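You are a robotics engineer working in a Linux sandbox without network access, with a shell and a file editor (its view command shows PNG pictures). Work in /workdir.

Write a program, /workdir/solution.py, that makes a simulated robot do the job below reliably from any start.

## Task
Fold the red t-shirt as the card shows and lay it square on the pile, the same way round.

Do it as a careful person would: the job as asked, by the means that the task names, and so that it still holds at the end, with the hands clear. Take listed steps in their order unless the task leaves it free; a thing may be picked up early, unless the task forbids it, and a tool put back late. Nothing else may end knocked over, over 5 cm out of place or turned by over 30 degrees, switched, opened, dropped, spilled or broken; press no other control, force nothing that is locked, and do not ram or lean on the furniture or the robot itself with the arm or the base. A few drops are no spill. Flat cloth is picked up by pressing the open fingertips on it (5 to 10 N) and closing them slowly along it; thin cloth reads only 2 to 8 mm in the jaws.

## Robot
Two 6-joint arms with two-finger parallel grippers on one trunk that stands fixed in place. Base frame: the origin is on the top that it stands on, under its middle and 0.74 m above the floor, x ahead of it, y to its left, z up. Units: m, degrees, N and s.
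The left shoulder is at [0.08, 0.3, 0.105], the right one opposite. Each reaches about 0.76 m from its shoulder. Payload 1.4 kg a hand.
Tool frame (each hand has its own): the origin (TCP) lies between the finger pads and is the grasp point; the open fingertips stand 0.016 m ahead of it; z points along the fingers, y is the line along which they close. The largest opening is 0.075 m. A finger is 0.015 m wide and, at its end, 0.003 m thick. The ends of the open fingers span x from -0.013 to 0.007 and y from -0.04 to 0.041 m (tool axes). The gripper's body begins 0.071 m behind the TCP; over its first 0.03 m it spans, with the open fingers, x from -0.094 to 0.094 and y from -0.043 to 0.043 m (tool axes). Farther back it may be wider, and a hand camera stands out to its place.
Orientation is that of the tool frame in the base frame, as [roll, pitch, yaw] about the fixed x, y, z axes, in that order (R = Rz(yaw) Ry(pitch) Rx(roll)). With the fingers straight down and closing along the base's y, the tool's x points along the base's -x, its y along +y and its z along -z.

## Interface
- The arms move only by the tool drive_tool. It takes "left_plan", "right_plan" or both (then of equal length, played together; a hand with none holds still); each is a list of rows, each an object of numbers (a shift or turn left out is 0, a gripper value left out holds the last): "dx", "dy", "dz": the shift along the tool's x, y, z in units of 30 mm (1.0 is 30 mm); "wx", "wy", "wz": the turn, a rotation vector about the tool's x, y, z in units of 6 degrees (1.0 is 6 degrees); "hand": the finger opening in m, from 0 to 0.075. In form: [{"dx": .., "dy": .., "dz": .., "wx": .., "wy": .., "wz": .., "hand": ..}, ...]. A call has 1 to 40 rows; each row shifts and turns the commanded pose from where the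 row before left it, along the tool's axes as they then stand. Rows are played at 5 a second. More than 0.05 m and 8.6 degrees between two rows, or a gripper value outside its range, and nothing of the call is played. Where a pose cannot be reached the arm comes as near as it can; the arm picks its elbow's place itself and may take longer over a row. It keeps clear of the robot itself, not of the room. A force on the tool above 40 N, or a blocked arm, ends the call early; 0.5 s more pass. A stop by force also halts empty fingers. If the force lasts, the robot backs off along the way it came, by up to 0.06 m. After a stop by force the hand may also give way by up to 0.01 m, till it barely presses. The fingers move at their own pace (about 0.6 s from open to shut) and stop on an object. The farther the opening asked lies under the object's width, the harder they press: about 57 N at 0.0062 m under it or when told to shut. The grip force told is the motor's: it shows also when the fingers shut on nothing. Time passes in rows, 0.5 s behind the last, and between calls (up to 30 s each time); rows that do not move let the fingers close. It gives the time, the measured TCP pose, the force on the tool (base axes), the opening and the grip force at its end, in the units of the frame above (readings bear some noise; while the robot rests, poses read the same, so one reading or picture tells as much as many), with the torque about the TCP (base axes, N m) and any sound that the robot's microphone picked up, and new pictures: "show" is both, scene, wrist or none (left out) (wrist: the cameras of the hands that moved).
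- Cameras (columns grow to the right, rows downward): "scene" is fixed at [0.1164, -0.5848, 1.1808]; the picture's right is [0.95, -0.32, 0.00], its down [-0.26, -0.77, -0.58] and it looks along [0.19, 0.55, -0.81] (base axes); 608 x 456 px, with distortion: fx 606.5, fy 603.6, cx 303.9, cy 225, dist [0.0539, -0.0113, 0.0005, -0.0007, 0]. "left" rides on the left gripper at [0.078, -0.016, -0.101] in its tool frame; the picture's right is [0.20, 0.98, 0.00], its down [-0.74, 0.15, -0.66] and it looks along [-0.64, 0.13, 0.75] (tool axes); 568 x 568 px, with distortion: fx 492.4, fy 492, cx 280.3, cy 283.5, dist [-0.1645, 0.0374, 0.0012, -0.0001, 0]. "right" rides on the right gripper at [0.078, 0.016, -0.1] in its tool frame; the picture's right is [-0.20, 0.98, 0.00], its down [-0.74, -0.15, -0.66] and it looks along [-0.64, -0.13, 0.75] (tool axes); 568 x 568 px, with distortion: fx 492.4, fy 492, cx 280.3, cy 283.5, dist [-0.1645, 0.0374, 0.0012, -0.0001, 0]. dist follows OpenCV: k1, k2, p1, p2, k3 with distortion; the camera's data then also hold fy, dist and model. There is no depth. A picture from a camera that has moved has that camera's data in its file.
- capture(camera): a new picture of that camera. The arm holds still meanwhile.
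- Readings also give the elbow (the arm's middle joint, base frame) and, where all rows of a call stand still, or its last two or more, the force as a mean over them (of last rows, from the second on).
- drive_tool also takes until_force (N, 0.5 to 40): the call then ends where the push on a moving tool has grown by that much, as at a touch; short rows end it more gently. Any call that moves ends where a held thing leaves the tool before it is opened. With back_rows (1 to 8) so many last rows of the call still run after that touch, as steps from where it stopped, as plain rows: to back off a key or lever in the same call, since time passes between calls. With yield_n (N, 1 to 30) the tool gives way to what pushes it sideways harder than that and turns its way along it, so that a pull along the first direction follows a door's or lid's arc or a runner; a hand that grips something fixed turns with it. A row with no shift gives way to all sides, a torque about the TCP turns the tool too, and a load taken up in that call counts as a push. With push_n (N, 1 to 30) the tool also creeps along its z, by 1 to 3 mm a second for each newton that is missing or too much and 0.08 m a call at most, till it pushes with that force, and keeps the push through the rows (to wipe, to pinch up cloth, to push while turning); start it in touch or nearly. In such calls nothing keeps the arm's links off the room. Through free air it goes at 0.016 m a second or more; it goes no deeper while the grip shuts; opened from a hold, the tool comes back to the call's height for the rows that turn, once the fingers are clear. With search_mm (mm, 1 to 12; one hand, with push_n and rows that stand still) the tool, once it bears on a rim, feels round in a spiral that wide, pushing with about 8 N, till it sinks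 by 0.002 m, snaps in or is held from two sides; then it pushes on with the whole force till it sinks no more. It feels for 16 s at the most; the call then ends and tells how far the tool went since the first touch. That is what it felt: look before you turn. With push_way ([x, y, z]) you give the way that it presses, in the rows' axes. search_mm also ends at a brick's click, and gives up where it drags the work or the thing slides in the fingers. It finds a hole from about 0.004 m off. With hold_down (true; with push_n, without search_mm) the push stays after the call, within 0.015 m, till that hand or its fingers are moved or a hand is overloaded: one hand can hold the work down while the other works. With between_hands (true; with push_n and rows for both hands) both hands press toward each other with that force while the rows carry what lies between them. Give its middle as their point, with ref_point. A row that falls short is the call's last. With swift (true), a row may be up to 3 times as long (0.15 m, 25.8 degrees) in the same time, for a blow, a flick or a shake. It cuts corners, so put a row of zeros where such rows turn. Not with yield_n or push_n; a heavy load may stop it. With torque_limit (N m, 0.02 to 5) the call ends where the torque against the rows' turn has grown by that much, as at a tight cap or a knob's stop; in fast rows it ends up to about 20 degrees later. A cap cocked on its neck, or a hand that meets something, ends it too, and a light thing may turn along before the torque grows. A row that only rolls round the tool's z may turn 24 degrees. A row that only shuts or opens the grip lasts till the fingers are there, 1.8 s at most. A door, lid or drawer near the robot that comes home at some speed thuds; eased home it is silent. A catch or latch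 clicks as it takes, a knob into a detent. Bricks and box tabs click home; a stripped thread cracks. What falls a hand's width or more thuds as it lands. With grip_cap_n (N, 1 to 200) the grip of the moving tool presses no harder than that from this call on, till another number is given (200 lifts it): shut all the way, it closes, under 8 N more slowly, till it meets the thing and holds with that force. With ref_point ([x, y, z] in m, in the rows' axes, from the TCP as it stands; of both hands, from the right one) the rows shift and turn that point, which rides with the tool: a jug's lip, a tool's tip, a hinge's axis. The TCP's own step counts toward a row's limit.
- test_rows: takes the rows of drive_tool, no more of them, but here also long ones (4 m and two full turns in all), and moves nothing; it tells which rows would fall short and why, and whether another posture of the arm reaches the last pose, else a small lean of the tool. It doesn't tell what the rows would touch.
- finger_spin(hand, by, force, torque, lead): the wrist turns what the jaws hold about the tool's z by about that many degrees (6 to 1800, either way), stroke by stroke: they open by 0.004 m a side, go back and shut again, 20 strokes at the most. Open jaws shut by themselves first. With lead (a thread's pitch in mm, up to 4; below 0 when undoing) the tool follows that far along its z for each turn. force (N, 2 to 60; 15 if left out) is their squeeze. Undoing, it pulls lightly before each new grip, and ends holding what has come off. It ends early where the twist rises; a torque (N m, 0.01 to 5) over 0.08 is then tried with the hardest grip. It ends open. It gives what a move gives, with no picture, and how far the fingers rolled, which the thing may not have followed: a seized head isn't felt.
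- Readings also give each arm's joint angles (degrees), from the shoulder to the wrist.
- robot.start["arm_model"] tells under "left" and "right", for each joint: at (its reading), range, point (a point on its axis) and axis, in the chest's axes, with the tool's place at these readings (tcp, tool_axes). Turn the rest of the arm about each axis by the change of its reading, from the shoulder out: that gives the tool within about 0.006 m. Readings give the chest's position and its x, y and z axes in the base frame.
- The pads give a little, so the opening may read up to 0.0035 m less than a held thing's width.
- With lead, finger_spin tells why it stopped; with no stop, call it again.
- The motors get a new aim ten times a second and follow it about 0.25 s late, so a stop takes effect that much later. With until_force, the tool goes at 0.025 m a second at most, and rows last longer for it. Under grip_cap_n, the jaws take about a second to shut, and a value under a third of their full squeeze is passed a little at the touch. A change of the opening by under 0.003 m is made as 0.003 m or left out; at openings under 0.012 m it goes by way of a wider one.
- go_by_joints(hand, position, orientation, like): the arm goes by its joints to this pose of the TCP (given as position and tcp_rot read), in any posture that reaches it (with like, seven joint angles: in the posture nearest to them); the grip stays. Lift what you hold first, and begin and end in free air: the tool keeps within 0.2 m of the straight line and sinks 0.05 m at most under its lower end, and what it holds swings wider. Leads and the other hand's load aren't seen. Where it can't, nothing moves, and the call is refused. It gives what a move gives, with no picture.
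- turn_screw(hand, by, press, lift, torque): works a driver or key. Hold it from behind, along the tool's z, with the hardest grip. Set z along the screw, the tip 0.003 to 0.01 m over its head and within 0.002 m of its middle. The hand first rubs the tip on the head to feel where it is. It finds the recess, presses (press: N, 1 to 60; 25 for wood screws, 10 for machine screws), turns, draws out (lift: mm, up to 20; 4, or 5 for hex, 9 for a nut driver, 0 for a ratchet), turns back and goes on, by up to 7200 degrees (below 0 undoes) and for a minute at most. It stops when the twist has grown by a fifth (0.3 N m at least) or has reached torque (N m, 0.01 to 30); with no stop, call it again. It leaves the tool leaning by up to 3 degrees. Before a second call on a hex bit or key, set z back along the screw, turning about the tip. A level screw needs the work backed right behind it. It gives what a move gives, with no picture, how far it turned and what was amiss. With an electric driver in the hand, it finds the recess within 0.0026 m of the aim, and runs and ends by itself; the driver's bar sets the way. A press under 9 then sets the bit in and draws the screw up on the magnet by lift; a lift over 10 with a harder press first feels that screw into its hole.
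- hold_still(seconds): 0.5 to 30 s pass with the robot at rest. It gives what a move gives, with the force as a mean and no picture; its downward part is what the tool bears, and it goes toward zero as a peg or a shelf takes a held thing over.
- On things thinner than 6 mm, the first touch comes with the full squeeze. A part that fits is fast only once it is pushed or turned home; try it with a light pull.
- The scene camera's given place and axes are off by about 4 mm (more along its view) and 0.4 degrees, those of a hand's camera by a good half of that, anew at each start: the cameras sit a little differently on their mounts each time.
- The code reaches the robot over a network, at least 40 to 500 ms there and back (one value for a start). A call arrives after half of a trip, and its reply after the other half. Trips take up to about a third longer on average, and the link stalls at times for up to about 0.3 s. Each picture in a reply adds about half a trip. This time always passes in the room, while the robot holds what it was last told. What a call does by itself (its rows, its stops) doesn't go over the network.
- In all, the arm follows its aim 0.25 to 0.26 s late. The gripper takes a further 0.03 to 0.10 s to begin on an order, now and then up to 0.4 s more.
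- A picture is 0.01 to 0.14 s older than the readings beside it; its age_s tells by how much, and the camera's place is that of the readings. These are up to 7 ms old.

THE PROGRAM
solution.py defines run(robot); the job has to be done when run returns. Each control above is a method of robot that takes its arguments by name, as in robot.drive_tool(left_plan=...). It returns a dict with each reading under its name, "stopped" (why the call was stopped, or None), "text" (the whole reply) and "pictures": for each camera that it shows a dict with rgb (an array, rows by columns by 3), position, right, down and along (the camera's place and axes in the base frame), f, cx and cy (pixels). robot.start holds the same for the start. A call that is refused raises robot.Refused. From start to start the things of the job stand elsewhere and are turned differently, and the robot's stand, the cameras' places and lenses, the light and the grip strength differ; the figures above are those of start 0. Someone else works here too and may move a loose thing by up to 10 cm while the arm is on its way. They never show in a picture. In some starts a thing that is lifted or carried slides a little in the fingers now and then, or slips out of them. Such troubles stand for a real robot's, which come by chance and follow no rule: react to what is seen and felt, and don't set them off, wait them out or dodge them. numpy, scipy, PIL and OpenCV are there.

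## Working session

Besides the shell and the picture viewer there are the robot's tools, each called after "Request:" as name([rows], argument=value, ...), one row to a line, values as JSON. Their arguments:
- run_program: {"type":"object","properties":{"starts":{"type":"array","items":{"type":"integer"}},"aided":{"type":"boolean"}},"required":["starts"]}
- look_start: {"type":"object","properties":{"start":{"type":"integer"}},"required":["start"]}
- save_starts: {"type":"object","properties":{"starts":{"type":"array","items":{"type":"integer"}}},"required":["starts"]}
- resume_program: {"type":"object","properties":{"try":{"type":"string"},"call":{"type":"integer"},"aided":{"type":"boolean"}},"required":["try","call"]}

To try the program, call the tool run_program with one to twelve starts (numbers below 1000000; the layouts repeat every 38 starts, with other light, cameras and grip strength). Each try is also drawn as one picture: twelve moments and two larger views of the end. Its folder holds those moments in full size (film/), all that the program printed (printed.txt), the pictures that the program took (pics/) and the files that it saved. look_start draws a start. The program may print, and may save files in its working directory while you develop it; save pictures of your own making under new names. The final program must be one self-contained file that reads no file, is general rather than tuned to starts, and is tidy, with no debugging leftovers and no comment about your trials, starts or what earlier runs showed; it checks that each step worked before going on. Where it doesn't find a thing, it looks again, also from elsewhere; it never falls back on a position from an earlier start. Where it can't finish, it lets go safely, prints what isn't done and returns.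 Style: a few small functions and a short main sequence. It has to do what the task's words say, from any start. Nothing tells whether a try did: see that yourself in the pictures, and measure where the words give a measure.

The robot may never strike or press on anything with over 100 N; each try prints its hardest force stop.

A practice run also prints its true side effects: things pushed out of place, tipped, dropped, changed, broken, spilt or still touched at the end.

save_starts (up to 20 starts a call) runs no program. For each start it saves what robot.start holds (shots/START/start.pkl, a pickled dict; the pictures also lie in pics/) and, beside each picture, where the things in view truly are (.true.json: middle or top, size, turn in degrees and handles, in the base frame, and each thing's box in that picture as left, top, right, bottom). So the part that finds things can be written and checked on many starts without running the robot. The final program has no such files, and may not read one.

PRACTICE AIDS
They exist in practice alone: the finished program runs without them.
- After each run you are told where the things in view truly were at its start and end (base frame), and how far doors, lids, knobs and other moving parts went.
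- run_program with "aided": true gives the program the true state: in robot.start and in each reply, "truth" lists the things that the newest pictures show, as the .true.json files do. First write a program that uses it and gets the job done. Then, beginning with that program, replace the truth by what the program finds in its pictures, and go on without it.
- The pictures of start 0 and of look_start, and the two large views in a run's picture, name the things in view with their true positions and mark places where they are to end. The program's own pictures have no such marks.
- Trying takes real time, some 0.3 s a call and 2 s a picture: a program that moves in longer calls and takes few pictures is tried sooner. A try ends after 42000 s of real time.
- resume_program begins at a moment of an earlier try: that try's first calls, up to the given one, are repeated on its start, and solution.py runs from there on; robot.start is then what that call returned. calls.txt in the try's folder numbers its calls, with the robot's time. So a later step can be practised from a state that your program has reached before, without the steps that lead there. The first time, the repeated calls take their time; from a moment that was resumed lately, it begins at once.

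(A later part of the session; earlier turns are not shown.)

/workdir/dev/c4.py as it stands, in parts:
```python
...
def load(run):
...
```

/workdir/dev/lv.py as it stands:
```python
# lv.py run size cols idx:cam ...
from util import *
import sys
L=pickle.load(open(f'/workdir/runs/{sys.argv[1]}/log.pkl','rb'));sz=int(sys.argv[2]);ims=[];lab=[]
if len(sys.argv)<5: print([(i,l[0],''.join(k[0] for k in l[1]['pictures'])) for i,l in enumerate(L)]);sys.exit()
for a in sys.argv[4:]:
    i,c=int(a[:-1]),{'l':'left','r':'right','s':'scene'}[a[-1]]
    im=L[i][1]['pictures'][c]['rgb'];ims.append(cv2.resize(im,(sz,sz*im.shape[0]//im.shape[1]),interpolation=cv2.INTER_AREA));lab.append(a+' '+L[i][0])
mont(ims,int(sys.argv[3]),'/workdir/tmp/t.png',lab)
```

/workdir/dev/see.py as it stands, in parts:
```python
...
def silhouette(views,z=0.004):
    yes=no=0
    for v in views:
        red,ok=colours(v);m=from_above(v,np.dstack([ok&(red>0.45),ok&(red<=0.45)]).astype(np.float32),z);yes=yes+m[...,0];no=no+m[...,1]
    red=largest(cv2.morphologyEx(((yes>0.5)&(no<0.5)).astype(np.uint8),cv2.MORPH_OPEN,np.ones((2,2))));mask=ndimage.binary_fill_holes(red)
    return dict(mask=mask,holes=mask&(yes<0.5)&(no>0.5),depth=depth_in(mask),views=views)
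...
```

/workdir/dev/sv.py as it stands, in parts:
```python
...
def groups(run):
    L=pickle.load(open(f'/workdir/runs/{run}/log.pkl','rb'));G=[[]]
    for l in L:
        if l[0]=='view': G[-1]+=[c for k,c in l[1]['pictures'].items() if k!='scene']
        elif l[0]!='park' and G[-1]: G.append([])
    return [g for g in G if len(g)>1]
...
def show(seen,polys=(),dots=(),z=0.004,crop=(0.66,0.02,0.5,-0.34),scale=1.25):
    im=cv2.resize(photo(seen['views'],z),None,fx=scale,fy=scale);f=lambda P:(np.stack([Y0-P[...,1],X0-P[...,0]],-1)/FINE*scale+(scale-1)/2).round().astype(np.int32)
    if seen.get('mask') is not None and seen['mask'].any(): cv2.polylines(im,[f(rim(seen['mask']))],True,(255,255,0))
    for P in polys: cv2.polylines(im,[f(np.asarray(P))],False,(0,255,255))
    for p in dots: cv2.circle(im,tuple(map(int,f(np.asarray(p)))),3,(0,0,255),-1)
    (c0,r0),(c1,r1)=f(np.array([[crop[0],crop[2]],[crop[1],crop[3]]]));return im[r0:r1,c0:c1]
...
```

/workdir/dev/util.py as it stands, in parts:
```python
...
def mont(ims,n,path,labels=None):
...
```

```bash
cd /workdir/dev; cat > sq.py <<'E'
# sq.py cols run... : surveys with silhouettes
from sv import *
cols=int(sys.argv[1]);ims=[];lab=[]
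for run in sys.argv[2:]:
    for k,G in enumerate(groups(run)):
        if len(G)<4: continue
        s=silhouette(G);ims.append(show(s,crop=(0.62,0.02,0.46,-0.30),scale=1.0));lab.append('%s %d'%(run[-7:],k))
mont(ims,cols,'/workdir/tmp/t.png',lab)
E
python3 sq.py 3 012_start18 012_start13; cut -c1-230 ../runs/012_start18/printed.txt | grep -vE " (view|park) " | sed 's/hardest press.*far:/HP/' | head -70
```

```text
fit 4762 0.42
   truth [298, 12, 2] [328, 99, 2] [319, 139, 1] [245, -28, 1] [191, 141, 2] 0.2 0.073
26 hover   t=58.7 real=8 rows=7S l[312, 146, 100] e[-1, 1, 0] F[0, 1, 0] o0.045 r[255, -44, 100] e[-3, -3, 0] F[-1, -2, -1] o0.045
27 down    t=60.5 real=18 rows=5 l[312, 146, 0] e[-1, 0, 0] F[1, 2, 11] o0.0449 r[255, -44, 0] e[-3, 0, -2] F[-1, 0, 9] o0.0449
28 close   t=66.6 real=123 rows=3 l[312, 146, 25] e[-2, -5, 0] F[0, 0, -2] o0.0032 r[255, -44, 25] e[1, -1, -1] F[0, 0, -2] o0.0029
29 lift    t=68.4 real=23 rows=5S l[421, 172, 200] e[1, 2, -3] F[-6, 1, -5] o0.0031 r[356, -59, 200] e[0, -2, -4] F[-3, -2, -4] o0.0028
30 taut    t=70.1 real=19 rows=5S l[541, 241, 400] e[3, 0, -1] F[2, -1, 2] o0.0031 r[445, -117, 400] e[1, 0, -1] F[-3, -1, -5] o0.0028
31 taut    t=71.0 real=8 rows=1 l[546, 258, 400] e[1, -1, -3] F[1, -1, 2] o0.0031 r[441, -133, 400] e[0, 2, -2] F[4, 2, 5] o0.0028
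32 taut    t=71.9 real=10 rows=1 l[550, 275, 400] e[2, -2, -9] F[-2, 0, -4] o0.0031 r[436, -150, 400] e[-3, 2, 4] F[1, 3, 2] o0.0028
33 taut    t=72.9 real=12 rows=1 l[555, 291, 400] e[1, -11, -3] F[-6, -2, -7] o0.0031 r[432, -167, 400] e[-2, 8, 4] F[3, 3, 1] o0.0028
34 lay     t=77.7 real=41 rows=20 l[233, 366, 6] e[1, -4, 1] F[4, -1, 1] o0.0031 r[116, -71, 6] e[0, 2, 0] F[0, -1, 1] o0.0028
35 let go  t=79.9 real=16 rows=5 l[233, 366, 106] e[1, -2, -1] F[0, 0, -2] o0.0449 r[116, -71, 106] e[-1, 0, 0] F[0, 0, -2] o0.0454
   truth [390, -56, 2] [457, 211, 4] [238, 366, 6] [113, -50, 10] [229, 144, 2] 0.69 0.029
   face up True 0 0 0
   flat 15 [ 0.5   0.15 22.5 ] 0
   plan 9.4
43 hover   t=97.6 real=3 rows=10S l[439, 195, 100] e[1, 2, -1] F[-6, 2, -3] o0.0301 r[381, -33, 100] e[-2, -3, -4] F[-4, -4, -3] o0.0302
44 down    t=99.4 real=6 rows=5 l[439, 195, 0] e[-1, 0, 0] F[-2, 1, 7] o0.0301 r[381, -33, 0] e[-2, 1, -1] F[-1, 2, 11] o0.0301
45 close   t=105.6 real=65 rows=3 l[439, 195, 25] e[-1, 0, -5] F[-1, 0, -2] o0.0035 r[381, -33, 25] e[1, 4, -3] F[-1, 0, -2] o0.0046
46 lift    t=109.2 real=36 rows=14S l[502, 287, 468] e[-1, -10, -4] F[1, 0, 0] o0.0035 r[600, 51, 468] e[-4, 13, -9] F[-9, -3, -5] o0.0043
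   lag 0.022
47 lay     t=115.1 real=57 rows=26S l[52, 100, 6] e[1, -12, 7] F[2, -4, 2] o0.0033 r[149, -135, 6] e[-1, 9, 3] F[2, 1, 3] o0.0041
48 let go  t=116.3 real=10 rows=5S l[24, 89, 106] e[27, -1, -93] F[-1, 0, 0] o0.0303 r[121, -147, 106] e[27, 18, -99] F[0, 0, 1] o0.0301 stopped in row 2 (right hand): the arm was blocked (arm near the robot's body); the commanded
   truth [169, -123, 28] [82, 111, 15] [281, 251, 1] [407, -38, 11] [436, 141, 4] 0.72 0.034
   collar [ 0.45   0.058 -3.527] 4.2 hem [ 7.6000e-02 -3.0000e-03  2.4445e+01] 5.4 print 183
   first 12 1 -1 [ 0.34  0.29 67.5 ]
   plan 2.8
56 hover   t=133.9 real=2 rows=10S l[408, -30, 100] e[-1, -1, -4] F[-5, 4, -2] o0.0307 r[125, -80, 100] e[0, -6, -4] F[-1, -2, -2] o0.0299
57 down    t=136.3 real=16 rows=5 l[408, -30, 0] e[-1, 1, 0] F[0, -1, 6] o0.0296 r[125, -80, 0] e[2, -2, 1] F[1, 0, 12] o0.0299
58 close   t=137.9 real=18 rows=3 l[408, -30, 25] e[-1, 1, -4] F[-6, 7, -2] o0.0036 r[125, -80, 25] e[-1, 0, 0] F[0, -2, -3] o0.0021
59 lift    t=141.3 real=42 rows=13S l[593, 137, 360] e[-6, -12, -5] F[-8, -1, -5] o0.0032 r[440, -231, 360] e[5, 14, -1] F[-3, 2, -6] o0.0021
   lag 0.029
60 lay     t=146.0 real=50 rows=20S l[242, 283, 6] e[-4, -10, 3] F[2, 0, 3] o0.0031 r[89, -85, 6] e[9, 15, 1] F[0, -1, 2] o0.0021
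61 let go  t=147.9 real=15 rows=5S l[214, 294, 106] e[-2, 1, -5] F[-2, 2, -3] o0.0301 r[61, -74, 106] e[-1, -1, -3] F[-2, -4, -2] o0.0301
   truth [92, -73, 2] [252, -89, 12] [472, -59, -45] [150, 203, 4] [400, 158, 5] 0.73 0.039
   half [ 0.348  0.287 63.407] 5.5 [-0.434 -0.127  0.   ] [-0.2   -0.264  0.   ] [-0.085 -0.069  0.   ]
   collar [ 0.312  0.207 74.695] 3.3
   first 12 1 -1 [ 0.34  0.29 67.5 ]
   plan 2.6
69 hover   t=164.2 real=2 rows=7S l[389, 148, 100] e[-2, -1, -2] F[-4, 3, -2] o0.0303 r[204, -129, 100] e[-1, -4, -1] F[-3, -2, -2] o0.0302
70 down    t=166.0 real=9 rows=5 l[389, 148, 0] e[-4, -1, -1] F[2, -2, 9] o0.0302 r[204, -129, 0] e[0, -2, 0] F[0, 0, 11] o0.0302
71 close   t=172.6 real=66 rows=3 l[389, 148, 25] e[-2, 0, 0] F[0, 0, -1] o0.0021 r[204, -129, 25] e[0, -1, 1] F[-1, 0, -2] o0.0019
72 lift    t=175.8 real=28 rows=12 l[593, 137, 360] e[-2, -4, -6] F[0, -1, 1] o0.002 r[440, -231, 360] e[0, 5, -4] F[-3, 0, -5] o0.0019
   lag 0.009
73 lay     t=180.6 real=41 rows=20S l[242, 282, 6] e[3, -3, 2] F[0, 2, 2] o0.002 r[89, -85, 6] e[4, -2, -1] F[-2, -3, 1] o0.0019
74 let go  t=183.4 real=17 rows=5S l[214, 294, 106] e[9, -7, -95] F[-1, 2, -1] o0.03 r[61, -74, 106] e[8, -3, -85] F[-1, 0, 0] o0.0299 the left upper arm leant on something, up to 101 N HP 
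   truth [280, -126, 2] [182, -132, 4] [353, 62, 15] [383, 132, 9] [250, 290, 21] 0.58 0.038
   half [ 0.341  0.264 63.711] 5.4 [-0.297 -0.201  0.   ] [-0.294 -0.202  0.   ] [-0.006  0.094  0.   ]
   plan 85.8
82 hover   t=201.1 real=3 rows=11S l[388, -68, 100] e[1, -2, -3] F[2, -2, 1] o0.0304 r[366, -97, 100] e[1, -1, -4] F[-2, -2, 0] o0.0302 HP 101 N
83 down    t=202.1 real=2 rows=5S l[388, -68, 0] e[5, 2, 73] F[1, 2, -1] o0.0302 r[366, -97, 0] e[1, -8, 63] F[-5, -5, -1] o0.0302 left hand out of reach, approached as far as the arm can: row 1 (row 1: the arm would meet the othe
84 close   t=203.4 real=2 rows=3 l[388, -68, 25] e[4, 3, 41] F[-2, 4, -1] o0.0 r[366, -97, 25] e[-1, -6, 28] F[-2, -4, 0] o0.0 left hand out of reach, approached as far as the arm can: row 2 (row 2: the arm would meet the other ar
85 raise   t=205.2 real=2 rows=5S l[299, -24, 87] e[-5, -7, -1] F[6, -4, 2] o0.0 r[283, -56, 81] e[-2, 4, -3] F[1, -1, -3] o0.0 HP 101 N
86 fold    t=207.1 real=5 rows=6S l[210, 19, 8] e[-6, -5, 2] F[2, -3, 0] o0.0 r[201, -15, 8] e[1, 4, -3] F[0, 2, 2] o0.0 HP 101 N
87 let go  t=209.1 real=17 rows=5S l[183, 33, 108] e[-6, -3, -2] F[-2, 3, -3] o0.03 r[174, -2, 108] e[1, 0, -3] F[-1, -1, -3] o0.03 HP 101 N
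   truth [280, -127, 2] [181, -132, 4] [350, 58, 15] [382, 130, 9] [250, 289, 22] 0.58 0.039
   strip [ 0.342  0.262 62.952] 7.2 [-0.439  0.058  0.   ] [-0.294 -0.202  0.   ] [-0.007  0.096  0.   ]
   plan 9.1
95 hover   t=227.2 real=3 rows=12 l[111, -97, 100] e[-9, -6, 1] F[0, 1, -1] o0.03 r[380, -72, 100] e[-4, 4, -3] F[-2, -1, 0] o0.0303 HP 101 N
96 down    t=229.0 real=10 rows=5 l[111, -97, 0] e[-7, -4, 1] F[-1, 4, 10] o0.0299 r[380, -72, 0] e[0, 9, -1] F[2, 2, 10] o0.0302 HP 101 N
97 close   t=235.7 real=116 rows=3 l[111, -97, 25] e[-7, -6, -1] F[0, 0, -1] o0.0037 r[380, -72, 25] e[-1, 8, -6] F[0, 1, 0] o0.0015 HP 101 N
98 raise   t=238.3 real=64 rows=9 l[198, 74, 170] e[-8, -1, -1] F[1, -3, 2] o0.0036 r[434, 34, 109] e[-4, 10, -4] F[-3, -4, -3] o0.0015 HP 101 N
99 fold    t=241.0 real=41 rows=10 l[285, 244, 18] e[-5, -8, -1] F[0, -1, 2] o0.0036 r[488, 140, 18] e[-5, 10, -1] F[-1, 0, 1] o0.0015 HP 101 N
100 let go  t=243.0 real=23 rows=5S l[299, 271, 118] e[-5, -6, -3] F[-1, 0, -2] o0.0296 r[502, 167, 118] e[-5, 10, -3] F[1, 2, 1] o0.0305 HP 101 N
   truth [380, 79, 42] [314, 197, 22] [399, 109, 6] [400, 173, 7] [230, 290, 21] 0.3 0.064
   packet [ 0.303  0.168 72.589] 7.2 [0.106 0.108] [-0.113 -0.049] [0.096 0.116] [ 0.011 -0.188]
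   plans 6.6 47.3 6.9 45.7
108 hover   t=260.6 real=2 rows=6S l[236, 189, 102] e[-6, -6, -3] F[2, 1, 2] o0.0596 HP 101 N
109 down    t=262.3 real=17 rows=5 l[236, 189, 2] e[-7, -5, 1] F[0, 3, 20] o0.0596 HP 101 N
110 close   t=264.2 real=39 rows=3 l[236, 189, 27] e[-6, -7, -1] F[2, 1, -2] o0.005 HP 101 N
```

View /workdir/tmp/t.png

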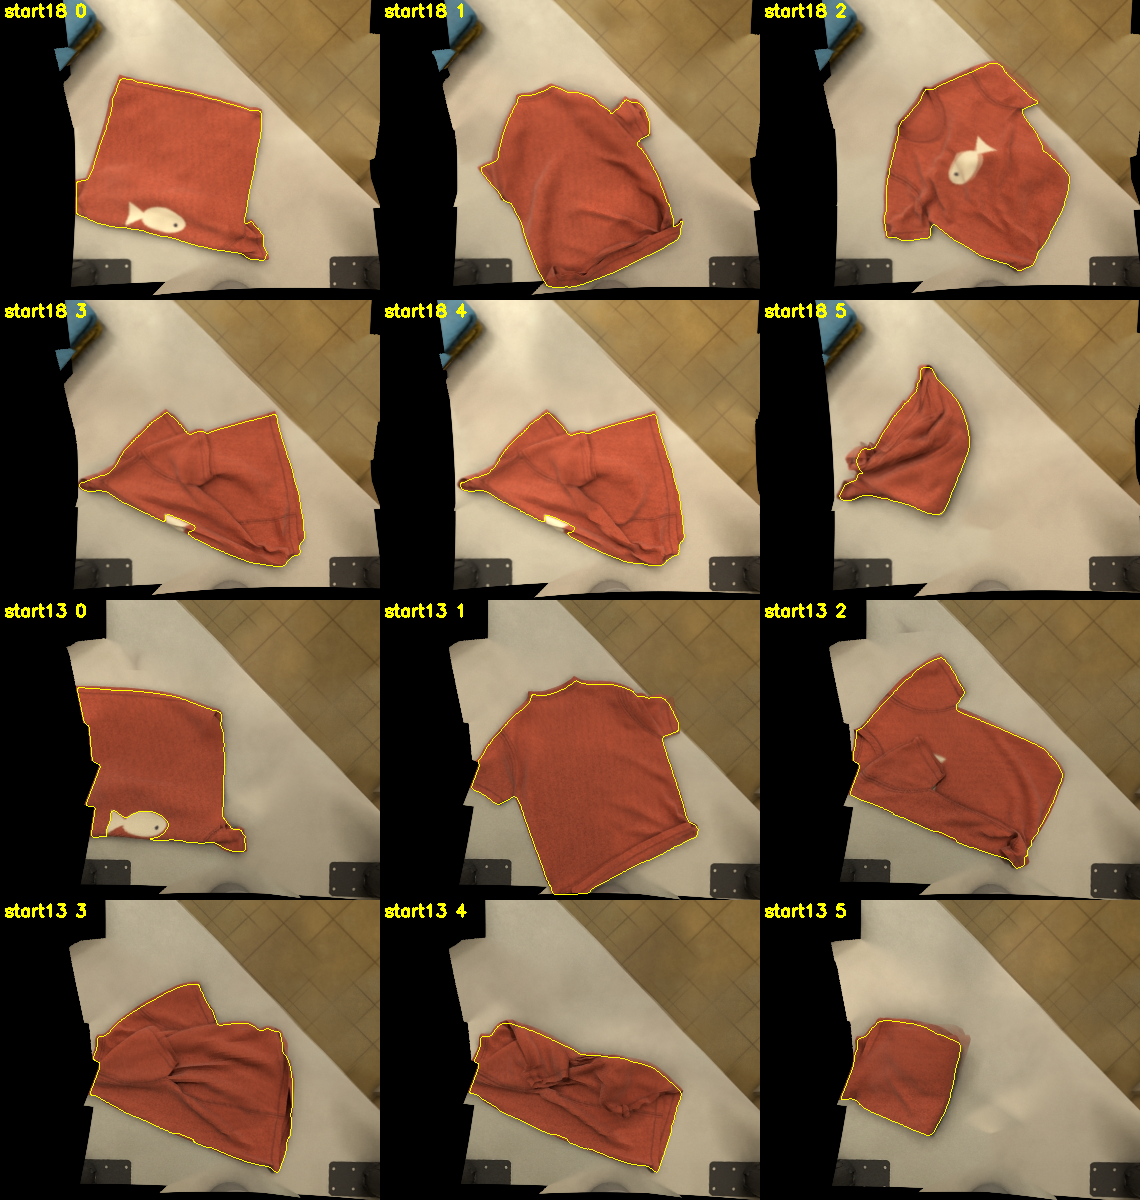

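```bash
cd /workdir/dev; python3 sq.py 3 012_start16 012_start26;  cut -c1-250 ../runs/012_start13/printed.txt | grep -vE " (view|park|hover) " | sed 's/hardest press.*far:/HP/' | sed -n 10,52p
```

```text
34 lay     t=74.3 real=52 rows=20 l[196, 406, 6] e[1, -2, 1] F[2, 1, 1] o0.0033 r[139, -33, 6] e[0, 3, 4] F[1, 2, 2] o0.0022
35 let go  t=76.3 real=15 rows=5 l[196, 406, 106] e[0, -2, 0] F[-2, -2, -3] o0.0455 r[139, -33, 106] e[-2, 0, 0] F[0, 0, -3] o0.0451
   truth [374, 26, 2] [439, 325, 5] [184, 419, 6] [144, -10, 8] [234, 190, 2] 0.68 0.031
   face up True 1 1 1
   flat 16 [ 0.5   0.15 22.5 ] 0
   plan 23.7
44 down    t=97.0 real=9 rows=5S l[428, 313, 0] e[-1, 1, 0] F[-1, 0, 9] o0.0348 r[369, 41, 0] e[-3, 2, 0] F[-1, 0, 10] o0.0352
45 close   t=103.3 real=76 rows=3 l[428, 313, 25] e[-2, 0, -3] F[0, 0, -2] o0.003 r[369, 41, 25] e[0, 1, 0] F[2, 3, 1] o0.0056
46 lift    t=107.1 real=41 rows=14S l[497, 301, 468] e[-2, -1, -2] F[4, 0, 4] o0.0026 r[606, 37, 468] e[0, 7, -7] F[-7, -3, -6] o0.0052
   lag 0.006
47 lay     t=113.1 real=60 rows=26S l[46, 114, 6] e[3, -9, 1] F[3, 0, 5] o0.003 r[155, -149, 6] e[4, 7, 3] F[2, 1, 4] o0.003
48 let go  t=115.1 real=19 rows=5S l[18, 103, 106] e[-1, 0, 2] F[1, 0, -2] o0.0348 r[127, -161, 106] e[1, -1, 1] F[-2, 0, -2] o0.0352
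   truth [177, -155, 13] [36, 99, 24] [267, 301, 5] [416, -97, -19] [438, 122, 2] 0.85 0.032
   collar [ 0.436  0.127 23.625] 3.9 hem [ 0.081 -0.038 26.191] 3.2 print 104
   first 12 1 -1 [ 0.34  0.29 67.5 ]
   plan 3.1
57 down    t=134.7 real=10 rows=5S l[439, 30, 0] e[-1, -1, 1] F[5, -3, 9] o0.03 r[133, -113, 0] e[-1, 0, 2] F[1, 1, 11] o0.0296
58 close   t=140.9 real=73 rows=3 l[439, 30, 25] e[-1, 0, -2] F[2, -2, 1] o0.0037 r[133, -113, 25] e[-2, 0, 1] F[0, 0, -1] o0.0022
59 lift    t=144.5 real=28 rows=13 l[593, 137, 360] e[-2, -5, -9] F[-2, -1, -3] o0.0037 r[440, -231, 360] e[4, 6, -3] F[0, 1, 0] o0.0019
   lag 0.012
60 lay     t=149.3 real=44 rows=20S l[242, 282, 6] e[1, -3, 2] F[2, -1, 1] o0.0037 r[89, -85, 6] e[2, 4, -1] F[0, -1, 1] o0.0019
61 let go  t=151.2 real=15 rows=5S l[214, 294, 106] e[-1, 0, -1] F[-2, 1, -2] o0.0296 r[62, -74, 106] e[0, -1, -2] F[-1, -4, -1] o0.03
   truth [123, -11, 26] [276, -114, 2] [505, 121, 3] [340, 157, 12] [304, 288, 2] 0.7 0.038
   half [ 0.343  0.313 66.67 ] 2.3 [-0.445 -0.119  0.   ] [-0.133 -0.234  0.   ] [-0.035 -0.031  0.   ]
   collar [ 0.289  0.28  81.498] 3.9
   first 12 1 -1 [ 0.34  0.29 67.5 ]
   plan 2.9
70 down    t=170.1 real=7 rows=5 l[373, 231, 0] e[-3, 0, 0] F[-1, 1, 10] o0.0303 r[215, -108, 0] e[-2, -1, 1] F[1, 0, 10] o0.0303
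71 close   t=176.3 real=70 rows=3 l[373, 231, 25] e[-1, -2, 0] F[0, 0, -2] o0.003 r[215, -108, 25] e[-3, 1, 1] F[0, 0, -2] o0.0026
72 lift    t=179.6 real=32 rows=12S l[593, 137, 360] e[-2, -5, -9] F[-6, 1, -4] o0.0026 r[440, -231, 360] e[1, 1, -4] F[-4, 1, -6] o0.0026
   lag 0.007
73 lay     t=184.4 real=37 rows=20S l[242, 282, 6] e[3, 0, 3] F[2, -1, 1] o0.0026 r[89, -85, 6] e[0, 1, -1] F[-2, -3, 0] o0.0026
74 let go  t=186.5 real=14 rows=5S l[214, 294, 106] e[-2, -1, -3] F[-3, 1, -4] o0.0296 r[62, -74, 106] e[0, -1, -2] F[0, -2, -2] o0.0296
   truth [272, -101, 15] [184, -106, 8] [357, 171, 12] [445, 82, 1] [300, 283, 2] 0.67 0.031
   half [ 0.325  0.29  67.669] 4.2 [-0.349 -0.174  0.   ] [-0.159 -0.202  0.   ] [-0.015 -0.026  0.   ]
   plan 9.7
83 down    t=205.9 real=7 rows=5 l[435, 57, 0] e[-1, 1, 0] F[4, 0, 10] o0.0348 r[352, -84, 0] e[0, -2, 3] F[0, -1, 12] o0.0352
84 close   t=207.7 real=19 rows=3 l[435, 57, 25] e[-3, 0, -8] F[-4, 2, -2] o0.0022 r[352, -84, 25] e[-3, 1, -1] F[2, 2, 0] o0.0037
85 raise   t=209.8 real=29 rows=6 l[343, 95, 88] e[0, 0, -3] F[4, -2, 1] o0.0022 r[281, -55, 68] e[-2, -2, -3] F[2, 1, 0] o0.0037
86 fold    t=211.7 real=29 rows=6S l[250, 133, 8] e[3, -1, 3] F[3, -2, 2] o0.0022 r[211, -26, 8] e[2, 0, 1] F[1, 3, 3] o0.0037
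87 let go  t=213.8 real=28 rows=5S l[223, 144, 108] e[-2, 1, -3] F[-3, 0, -3] o0.0352 r[183, -14, 108] e[-1, 0, 0] F[-2, 0, -2] o0.0348
   truth [233, -111, 14] [186, -103, 5] [347, 161, 16] [257, 153, 23] [304, 278, 2] 0.52 0.042
   strip [ 0.317  0.298 69.165] 4.6 [-0.451  0.084  0.   ] [-0.439 -0.081  0.   ] [-0.027 -0.039  0.   ]
```

View /workdir/tmp/t.png

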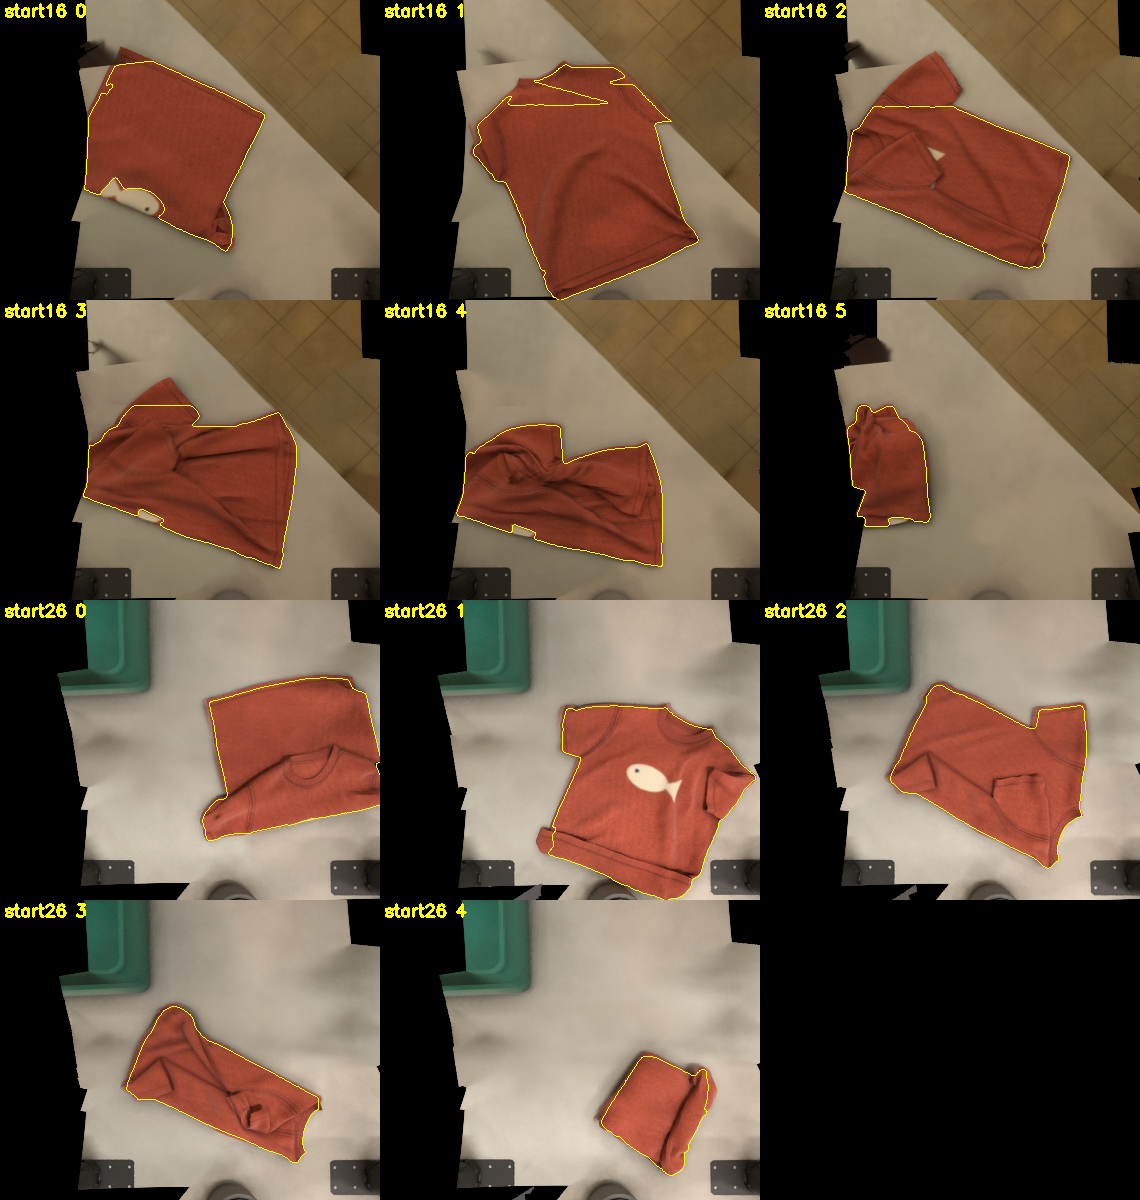

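```bash
cd /workdir/dev; for r in 18 16 11 26 13; do grep -o 'real=[0-9]*' ../runs/012_start$r/printed.txt | cut -d= -f2 | paste -sd+ | python3 -c "print(eval(input()))"; done; ls -la --time-style=full-iso ../runs/012_start*/printed.txt | cut -c30-; python3 lv.py 012_start13 380 3 107l 108l 109l 110s 111s 112s 113l 114l 115l
```

```text
1399
1408
967
1373
1441
7 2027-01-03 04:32:39.909381464 +0000 ../runs/012_start11/printed.txt
0 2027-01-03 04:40:47.877402046 +0000 ../runs/012_start13/printed.txt
1 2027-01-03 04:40:44.561401906 +0000 ../runs/012_start16/printed.txt
0 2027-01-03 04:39:50.585399629 +0000 ../runs/012_start18/printed.txt
1 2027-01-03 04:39:35.273398983 +0000 ../runs/012_start26/printed.txt
9 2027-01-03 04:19:37.093348446 +0000 ../runs/012_start7/printed.txt
```

View /workdir/tmp/t.png

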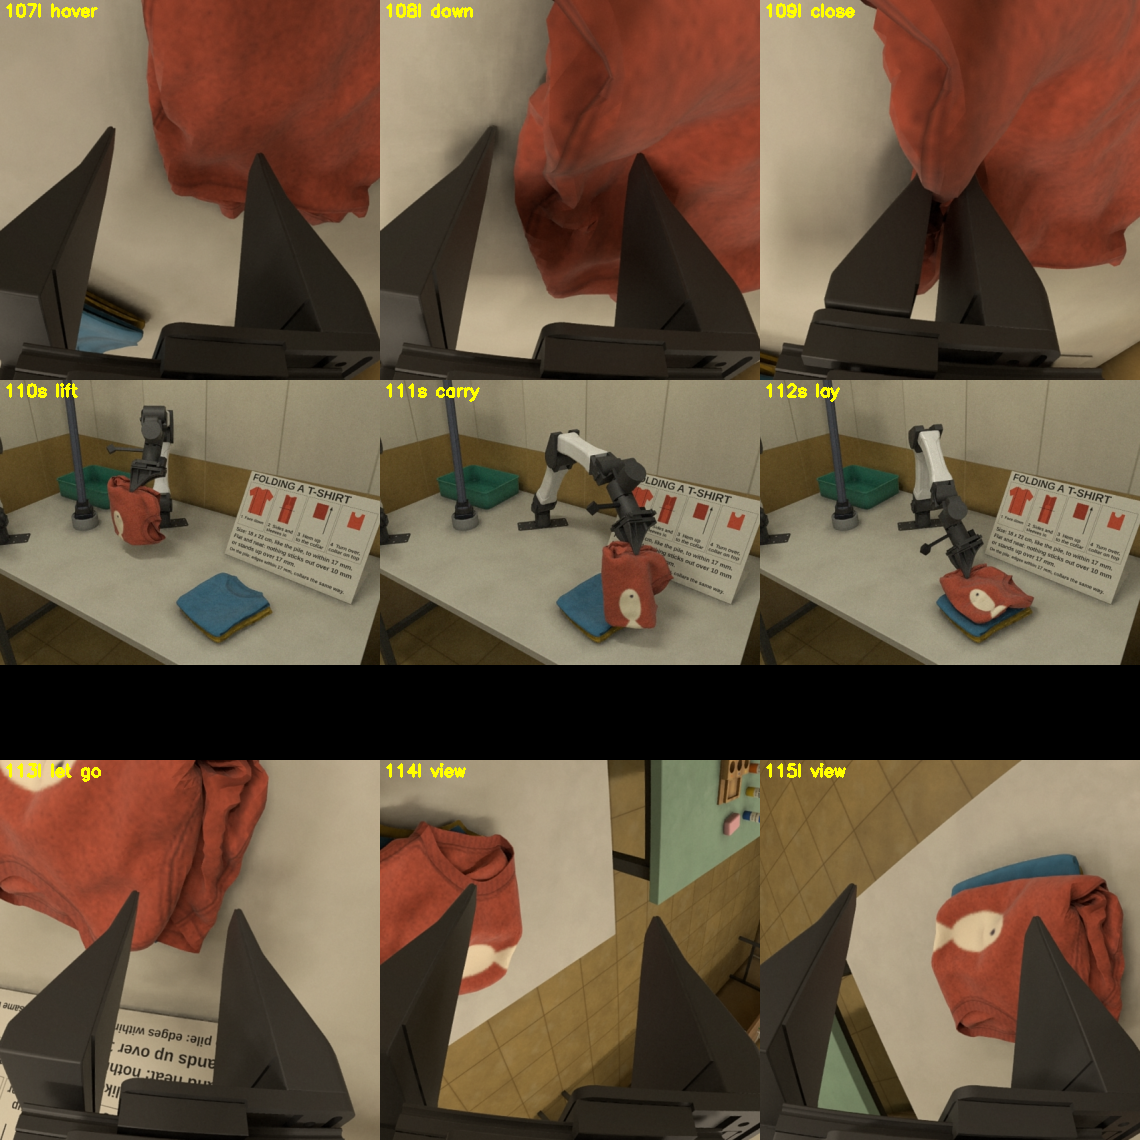

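```bash
cd /workdir/dev; ls ../runs/012_start13/film | tr '\n' ' '; python3 - <<'E'
from util import *
import pickle
L=pickle.load(open('/workdir/runs/012_start13/log.pkl','rb'));M=pickle.load(open('/workdir/runs/012_start26/log.pkl','rb'))
ims=[]
def crop(im,c,s=170): 
    x,y=c;return cv2.resize(im[max(y-s//2,0):y+s//2,max(x-s//2,0):x+s//2],(380,380),interpolation=cv2.INTER_CUBIC)
for i,c in((110,(215,200)),(111,(400,310)),(112,(380,340)),(115,(380,340))): ims.append(crop(L[i][1]['pictures']['scene']['rgb'],c,190))
for i in(97,98,99,100,103):
    p=M[i][1]['pictures']
    k='scene' if 'scene' in p else 'right'
    ims.append(cv2.resize(p[k]['rgb'],(380,380 if k!='scene' else 285)))
mont(ims,3,'/workdir/tmp/t.png',list(range(9)))
E
```

```text
00_0s.png 01_28s.png 02_58s.png 03_85s.png 04_107s.png 05_133s.png 06_154s.png 07_184s.png 08_212s.png 09_241s.png 10_273s.png 11_285s.png 
```

View /workdir/tmp/t.png

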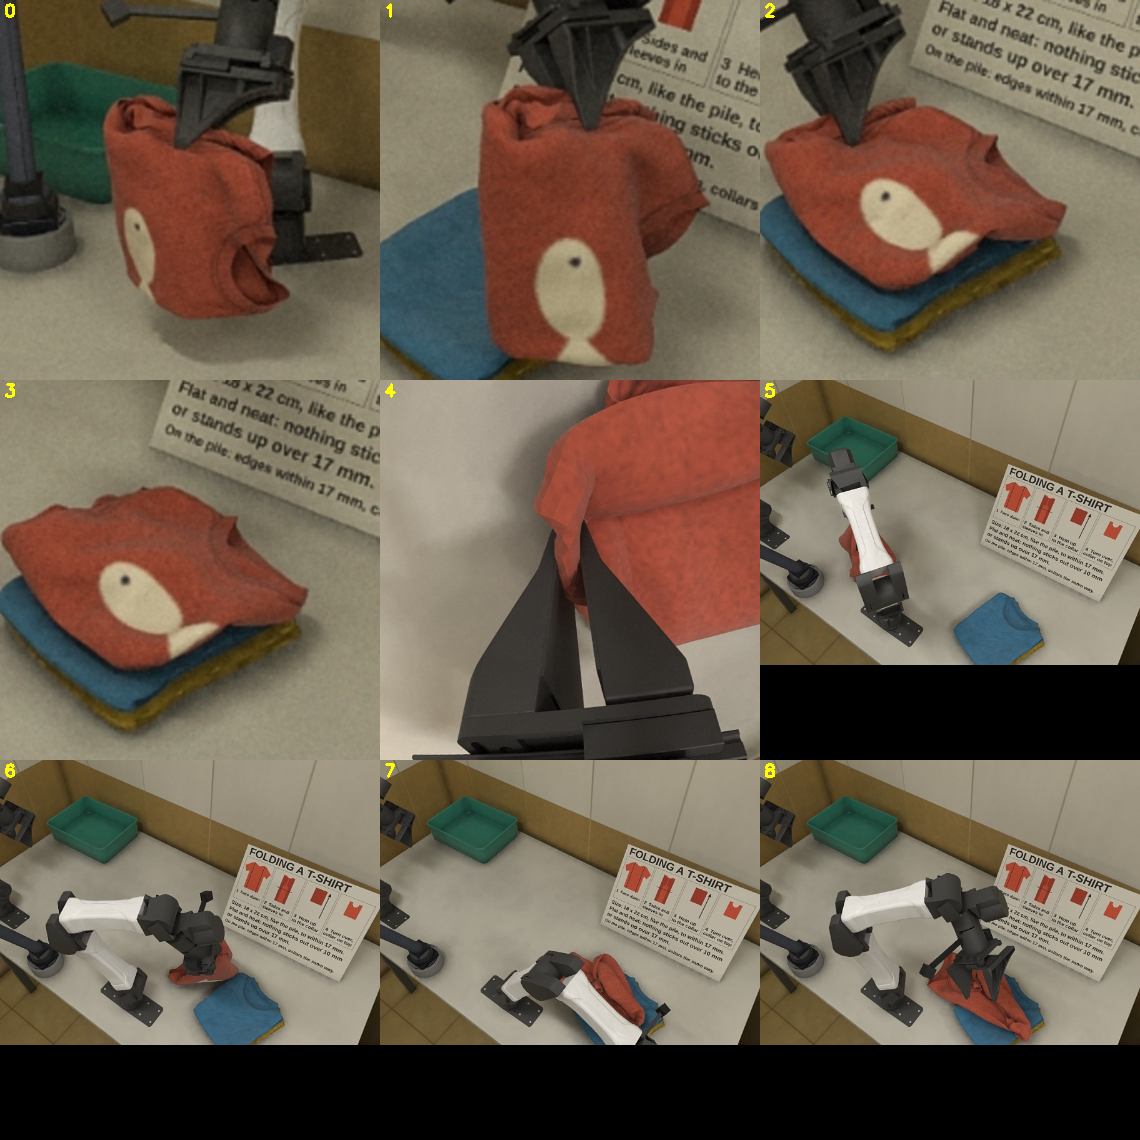

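```bash
cd /workdir/dev; cut -c1-200 ../runs/012_start16/printed.txt | grep -E " (close|lift) |lag|collar|half" | cut -c1-170; python3 lv.py 012_start16 285 4 43l 44l 43r 44r 56r 57r 56l 57l 69r 70r 69l 70l 45s 58s 59s 71s
```

```text
28 close   t=65.1 real=115 rows=3 l[338, 289, 25] e[1, 3, 4] F[-2, 0, -1] o0.0038 r[334, 89, 25] e[-2, 0, 3] F[-4, -6, -3] o0.0035
29 lift    t=67.2 real=25 rows=6S l[461, 253, 200] e[-1, -1, -4] F[-6, 0, -4] o0.0038 r[396, 22, 200] e[1, -1, -2] F[2, 2, 2] o0.0035
45 close   t=100.6 real=19 rows=3 l[524, 208, 25] e[-1, 1, -1] F[-7, 1, -2] o0.0017 r[401, -54, 25] e[-5, 2, -4] F[-1, 0, -1] o0.0023
46 lift    t=104.0 real=32 rows=13S l[497, 301, 468] e[-4, -1, 1] F[3, 0, 3] o0.0017 r[606, 37, 468] e[-1, 3, -10] F[-7, -4, -6] o0.0023
   lag 0.003
   collar [ 0.471  0.144 23.025] 3.6 hem [ 0.072 -0.032 21.993] 3.3 print 131
58 close   t=138.3 real=55 rows=3 l[473, 48, 25] e[-4, -1, -2] F[-6, 4, -2] o0.0035 r[118, -111, 25] e[-1, 1, 0] F[0, 0, -2] o0.0026
59 lift    t=141.8 real=33 rows=13 l[593, 137, 360] e[-3, 1, -4] F[-4, 0, -5] o0.0035 r[440, -231, 360] e[1, 0, -5] F[-2, 0, -4] o0.0026
   lag 0.001
   half [ 0.34   0.301 66.443] 2.6 [-0.433 -0.154  0.   ] [-0.179 -0.152  0.   ] [-0.016 -0.025  0.   ]
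   collar [ 0.281  0.301 79.242] 4.1
71 close   t=173.9 real=66 rows=3 l[363, 249, 25] e[0, -1, -1] F[-1, 0, -2] o0.0035 r[242, -133, 25] e[0, 1, -1] F[0, 0, -3] o0.0026
72 lift    t=177.1 real=31 rows=12S l[593, 137, 360] e[-1, -3, -5] F[-5, 1, -4] o0.0035 r[440, -231, 360] e[-2, 2, -9] F[-3, 0, -6] o0.0026
   lag 0.003
   half [ 0.327  0.308 69.833] 4.1 [-0.398 -0.168  0.   ] [-0.183 -0.155  0.   ] [-0.024 -0.011  0.   ]
84 close   t=208.9 real=63 rows=3 l[385, 72, 25] e[-5, -3, -6] F[2, -1, -1] o0.0029 r[344, -102, 25] e[-4, 2, -3] F[0, 0, -2] o0.0023
97 close   t=240.3 real=92 rows=3 l[108, -93, 25] e[2, 3, -12] F[0, 1, -1] o0.0029 r[318, -58, 25] e[-8, -9, -21] F[-2, -2, 0] o0.0038
110 close   t=269.6 real=39 rows=3 l[392, 251, 27] e[-4, 7, -2] F[0, 0, 0] o0.0038
111 lift    t=272.7 real=54 rows=12 l[257, 237, 240] e[-4, -1, -5] F[1, 1, -2] o0.0038
```

View /workdir/tmp/t.png

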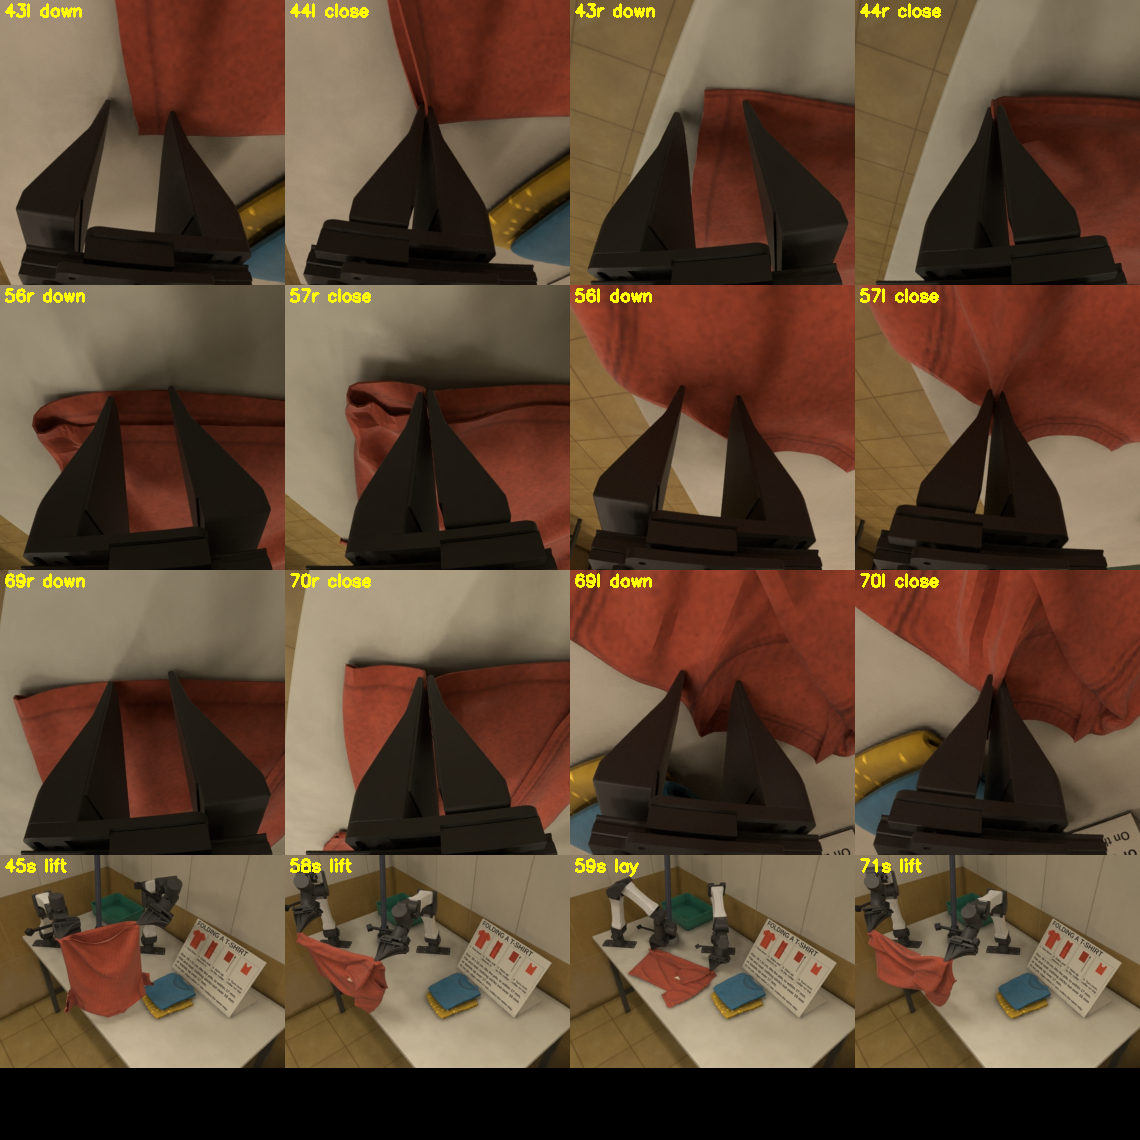

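```bash
cd /workdir/dev; cut -c1-260 ../runs/012_start7/printed.txt | head -14; echo; cut -c1-300 ../runs/012_start11/printed.txt | grep -vE " (hover) " | sed -n 9,36p | sed 's/approached as far as the arm can//; s/(the readings are from after the stop)//'; python3 sq.py 3 012_start7 012_start11
```

```text
1 park    t=4.7 real=2 rows=5 l[241, 300, 200] e[0, 1, 2] F[1, -3, 2] o0.0749 r[241, -300, 200] e[-1, 0, 1] F[1, -1, 2] o0.0749
fit 2929 0.44
   truth [384, 68, 2] [440, 140, 2] [446, 181, 1] [319, 48, 1] [325, 225, 2] 0.21 0.073
26 hover   t=54.3 real=7 rows=10S l[442, 190, 100] e[-1, 0, 0] F[-8, 2, -3] o0.0451 r[323, 30, 100] e[-1, 0, -1] F[-5, -5, -4] o0.0451
27 down    t=56.0 real=19 rows=5 l[442, 190, 0] e[-2, -1, 0] F[0, 2, 10] o0.0448 r[323, 30, 0] e[-4, 0, 1] F[-2, -3, 9] o0.0451
28 close   t=58.1 real=45 rows=3 l[442, 190, 25] e[-4, -5, -6] F[0, -1, -2] o0.0032 r[323, 30, 25] e[0, 1, 0] F[2, 1, -1] o0.0032
29 lift    t=59.8 real=36 rows=4S l[472, 242, 200] e[0, 3, 4] F[6, -2, 4] o0.0032 r[404, 12, 200] e[0, 3, -3] F[-4, -4, -5] o0.0029
30 taut    t=61.5 real=32 rows=5S l[519, 327, 400] e[-4, -28, 7] F[4, -6, 6] o0.0032 r[470, -40, 400] e[-6, 27, -10] F[-3, 4, -6] o0.0029
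31 lay     t=65.9 real=61 rows=20S l[188, 341, 6] e[32, -9, 25] F[3, 0, 1] o0.0032 r[147, 32, 6] e[23, 2, 17] F[2, 4, 1] o0.0029 left hand out of reach, approached as far as the arm can: row 19 (row 19: the arm would meet the robot's body; short by 0.013 m and
32 let go  t=67.3 real=17 rows=5 l[188, 341, 106] e[31, -8, -75] F[1, 0, 0] o0.0451 r[147, 32, 106] e[9, -2, -81] F[2, 3, 0] o0.0445 left hand out of reach, approached as far as the arm can: row 2 (row 2: the arm would meet the robot's body; short by 0.02 m an
   truth [377, 59, 2] [355, 128, 2] [170, 337, 20] [181, 48, 14] [308, 167, 2] 0.37 0.054
   face up True 0 1 1
   flat 20 [ 0.5   0.15 22.5 ] 0
   plan 135.5

32 taut    t=70.8 real=13 rows=1 l[466, 195, 400] e[-3, -12, 3] F[2, -4, 3] o0.0021 r[580, -230, 400] e[0, 13, -13] F[0, 4, -1] o0.0035
33 lay     t=75.7 real=56 rows=21 l[151, 97, 6] e[0, -6, 2] F[1, -1, 0] o0.0021 r[258, -301, 6] e[1, 3, 1] F[3, 2, 2] o0.0035
34 let go  t=77.9 real=18 rows=5 l[151, 97, 106] e[-1, 0, 2] F[1, 0, -2] o0.0444 r[258, -301, 106] e[-2, 0, 2] F[0, 1, -2] o0.0451
   truth [363, -161, 2] [312, -253, 8] [261, -308, 16] [201, 76, 3] [367, -109, 2] 0.34 0.059
   face up False 0 1 0
   flat 12 [ 0.5   0.15 22.5 ] 0
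   plan 83.4
43 down    t=97.6 real=5 rows=7S l[341, -172, 0] e[-1, 1, 61] F[0, 1, -1] o0.0304 r[310, -229, 0] e[-1, 3, 47] F[2, 0, 2] o0.0297 left hand out of reach, : row 3 (row 3: the arm would meet the other arm; short by 0.014 m and 6.0 degrees)
44 close   t=103.6 real=51 rows=3 l[341, -172, 25] e[0, 2, 34] F[2, -2, 0] o0.0 r[310, -229, 25] e[-2, 2, 20] F[0, 1, 0] o0.0 left hand out of reach, : row 2 (row 2: the arm would meet the other arm; short by 0.014 m and 4.0 degrees) right hand out of reach, approache
45 lift    t=104.6 real=11 rows=18 l[502, 287, 468] e[-160, -442, -395] F[4, -6, 0] o0.0 r[600, 51, 468] e[-279, -266, -398] F[-1, 0, -2] o0.0 left hand out of reach, : row 1 (row 1: the arm would meet the other arm; short by 0.013 m and 2.0 degrees)
   lag 0.192
46 lay     t=115.0 real=9 rows=44S l[52, 100, 6] e[-1, 2, 2] F[-1, 1, 0] o0.0 r[149, -135, 6] e[16, 4, 14] F[1, 0, 2] o0.0 right hand out of reach, : row 4 (row 4: the arm would meet the robot's body; short by 0.016 m and 4.0 degrees)
47 let go  t=116.2 real=2 rows=6S l[24, 89, 106] e[27, 13, -98] F[0, 0, -1] o0.0301 r[122, -147, 106] e[42, 16, -87] F[0, -1, 0] o0.0301 stopped in row 2 (right hand): the arm was blocked (arm near the robot's body); the commanded pose is now the measured one
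   truth [363, -161, 2] [312, -253, 8] [262, -308, 16] [201, 76, 3] [367, -109, 2] 0.34 0.058
   collar [ 0.505  0.15  22.5  ] 12.0 hem [ 0.193 -0.103 21.127] 4.9 print 73
   first 9 1 -1 [  0.19   0.2  112.5 ]
   plan 1.7
56 down    t=136.4 real=11 rows=5S l[506, 53, 0] e[-2, 0, 0] F[-2, 0, 12] o0.0301 r[238, -183, 0] e[-1, 0, 3] F[-1, 0, 12] o0.0301
57 close   t=142.6 real=80 rows=3 l[506, 53, 25] e[-1, 1, -4] F[0, -1, 0] o0.0 r[238, -183, 25] e[1, 1, 1] F[0, -1, -1] o0.0035
58 lift    t=146.5 real=39 rows=15S l[473, 269, 360] e[-3, 1, 5] F[-4, 0, -6] o0.0 r[626, -99, 360] e[1, -2, -9] F[2, 1, 2] o0.0032
   lag -0.004
59 lay     t=151.4 real=48 rows=21 l[122, 124, 6] e[0, 3, -2] F[2, 1, 5] o0.0 r[275, -244, 6] e[5, 1, 6] F[2, -1, 2] o0.0032
60 let go  t=153.5 real=15 rows=5S l[94, 112, 106] e[0, -1, 2] F[-1, -1, 0] o0.0301 r[247, -256, 106] e[-8, -2, -1] F[-3, 0, -2] o0.0301
   truth [398, -164, 15] [471, -183, 24] [586, -142, 4] [509, -227, 5] [478, -23, 3] 0.35 0.053
   half [  0.281   0.159 105.764] 8.8 [-0.394 -0.21   0.   ] [-0.367 -0.209  0.   ] [-0.222 -0.119  0.   ]
   plan 365.0
69 down    t=173.3 real=17 rows=5S l[578, -152, 0] e[8, -5, 17] F[1, -1, 1] o0.0347 r[574, -156, 0] e[6, 16, 15] F[-4, 0, 0] o0.035 stopped in row 5 (right hand): the force on the tool passed its limit at 54 N ; the commanded pose is now the measured one
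70 close   t=179.5 real=57 rows=3 l[578, -152, 25] e[1, -7, 1] F[7, -5, -1] o0.008 r[574, -156, 25] e[-11, 7, -3] F[7, 0, 0] o0.0053
```

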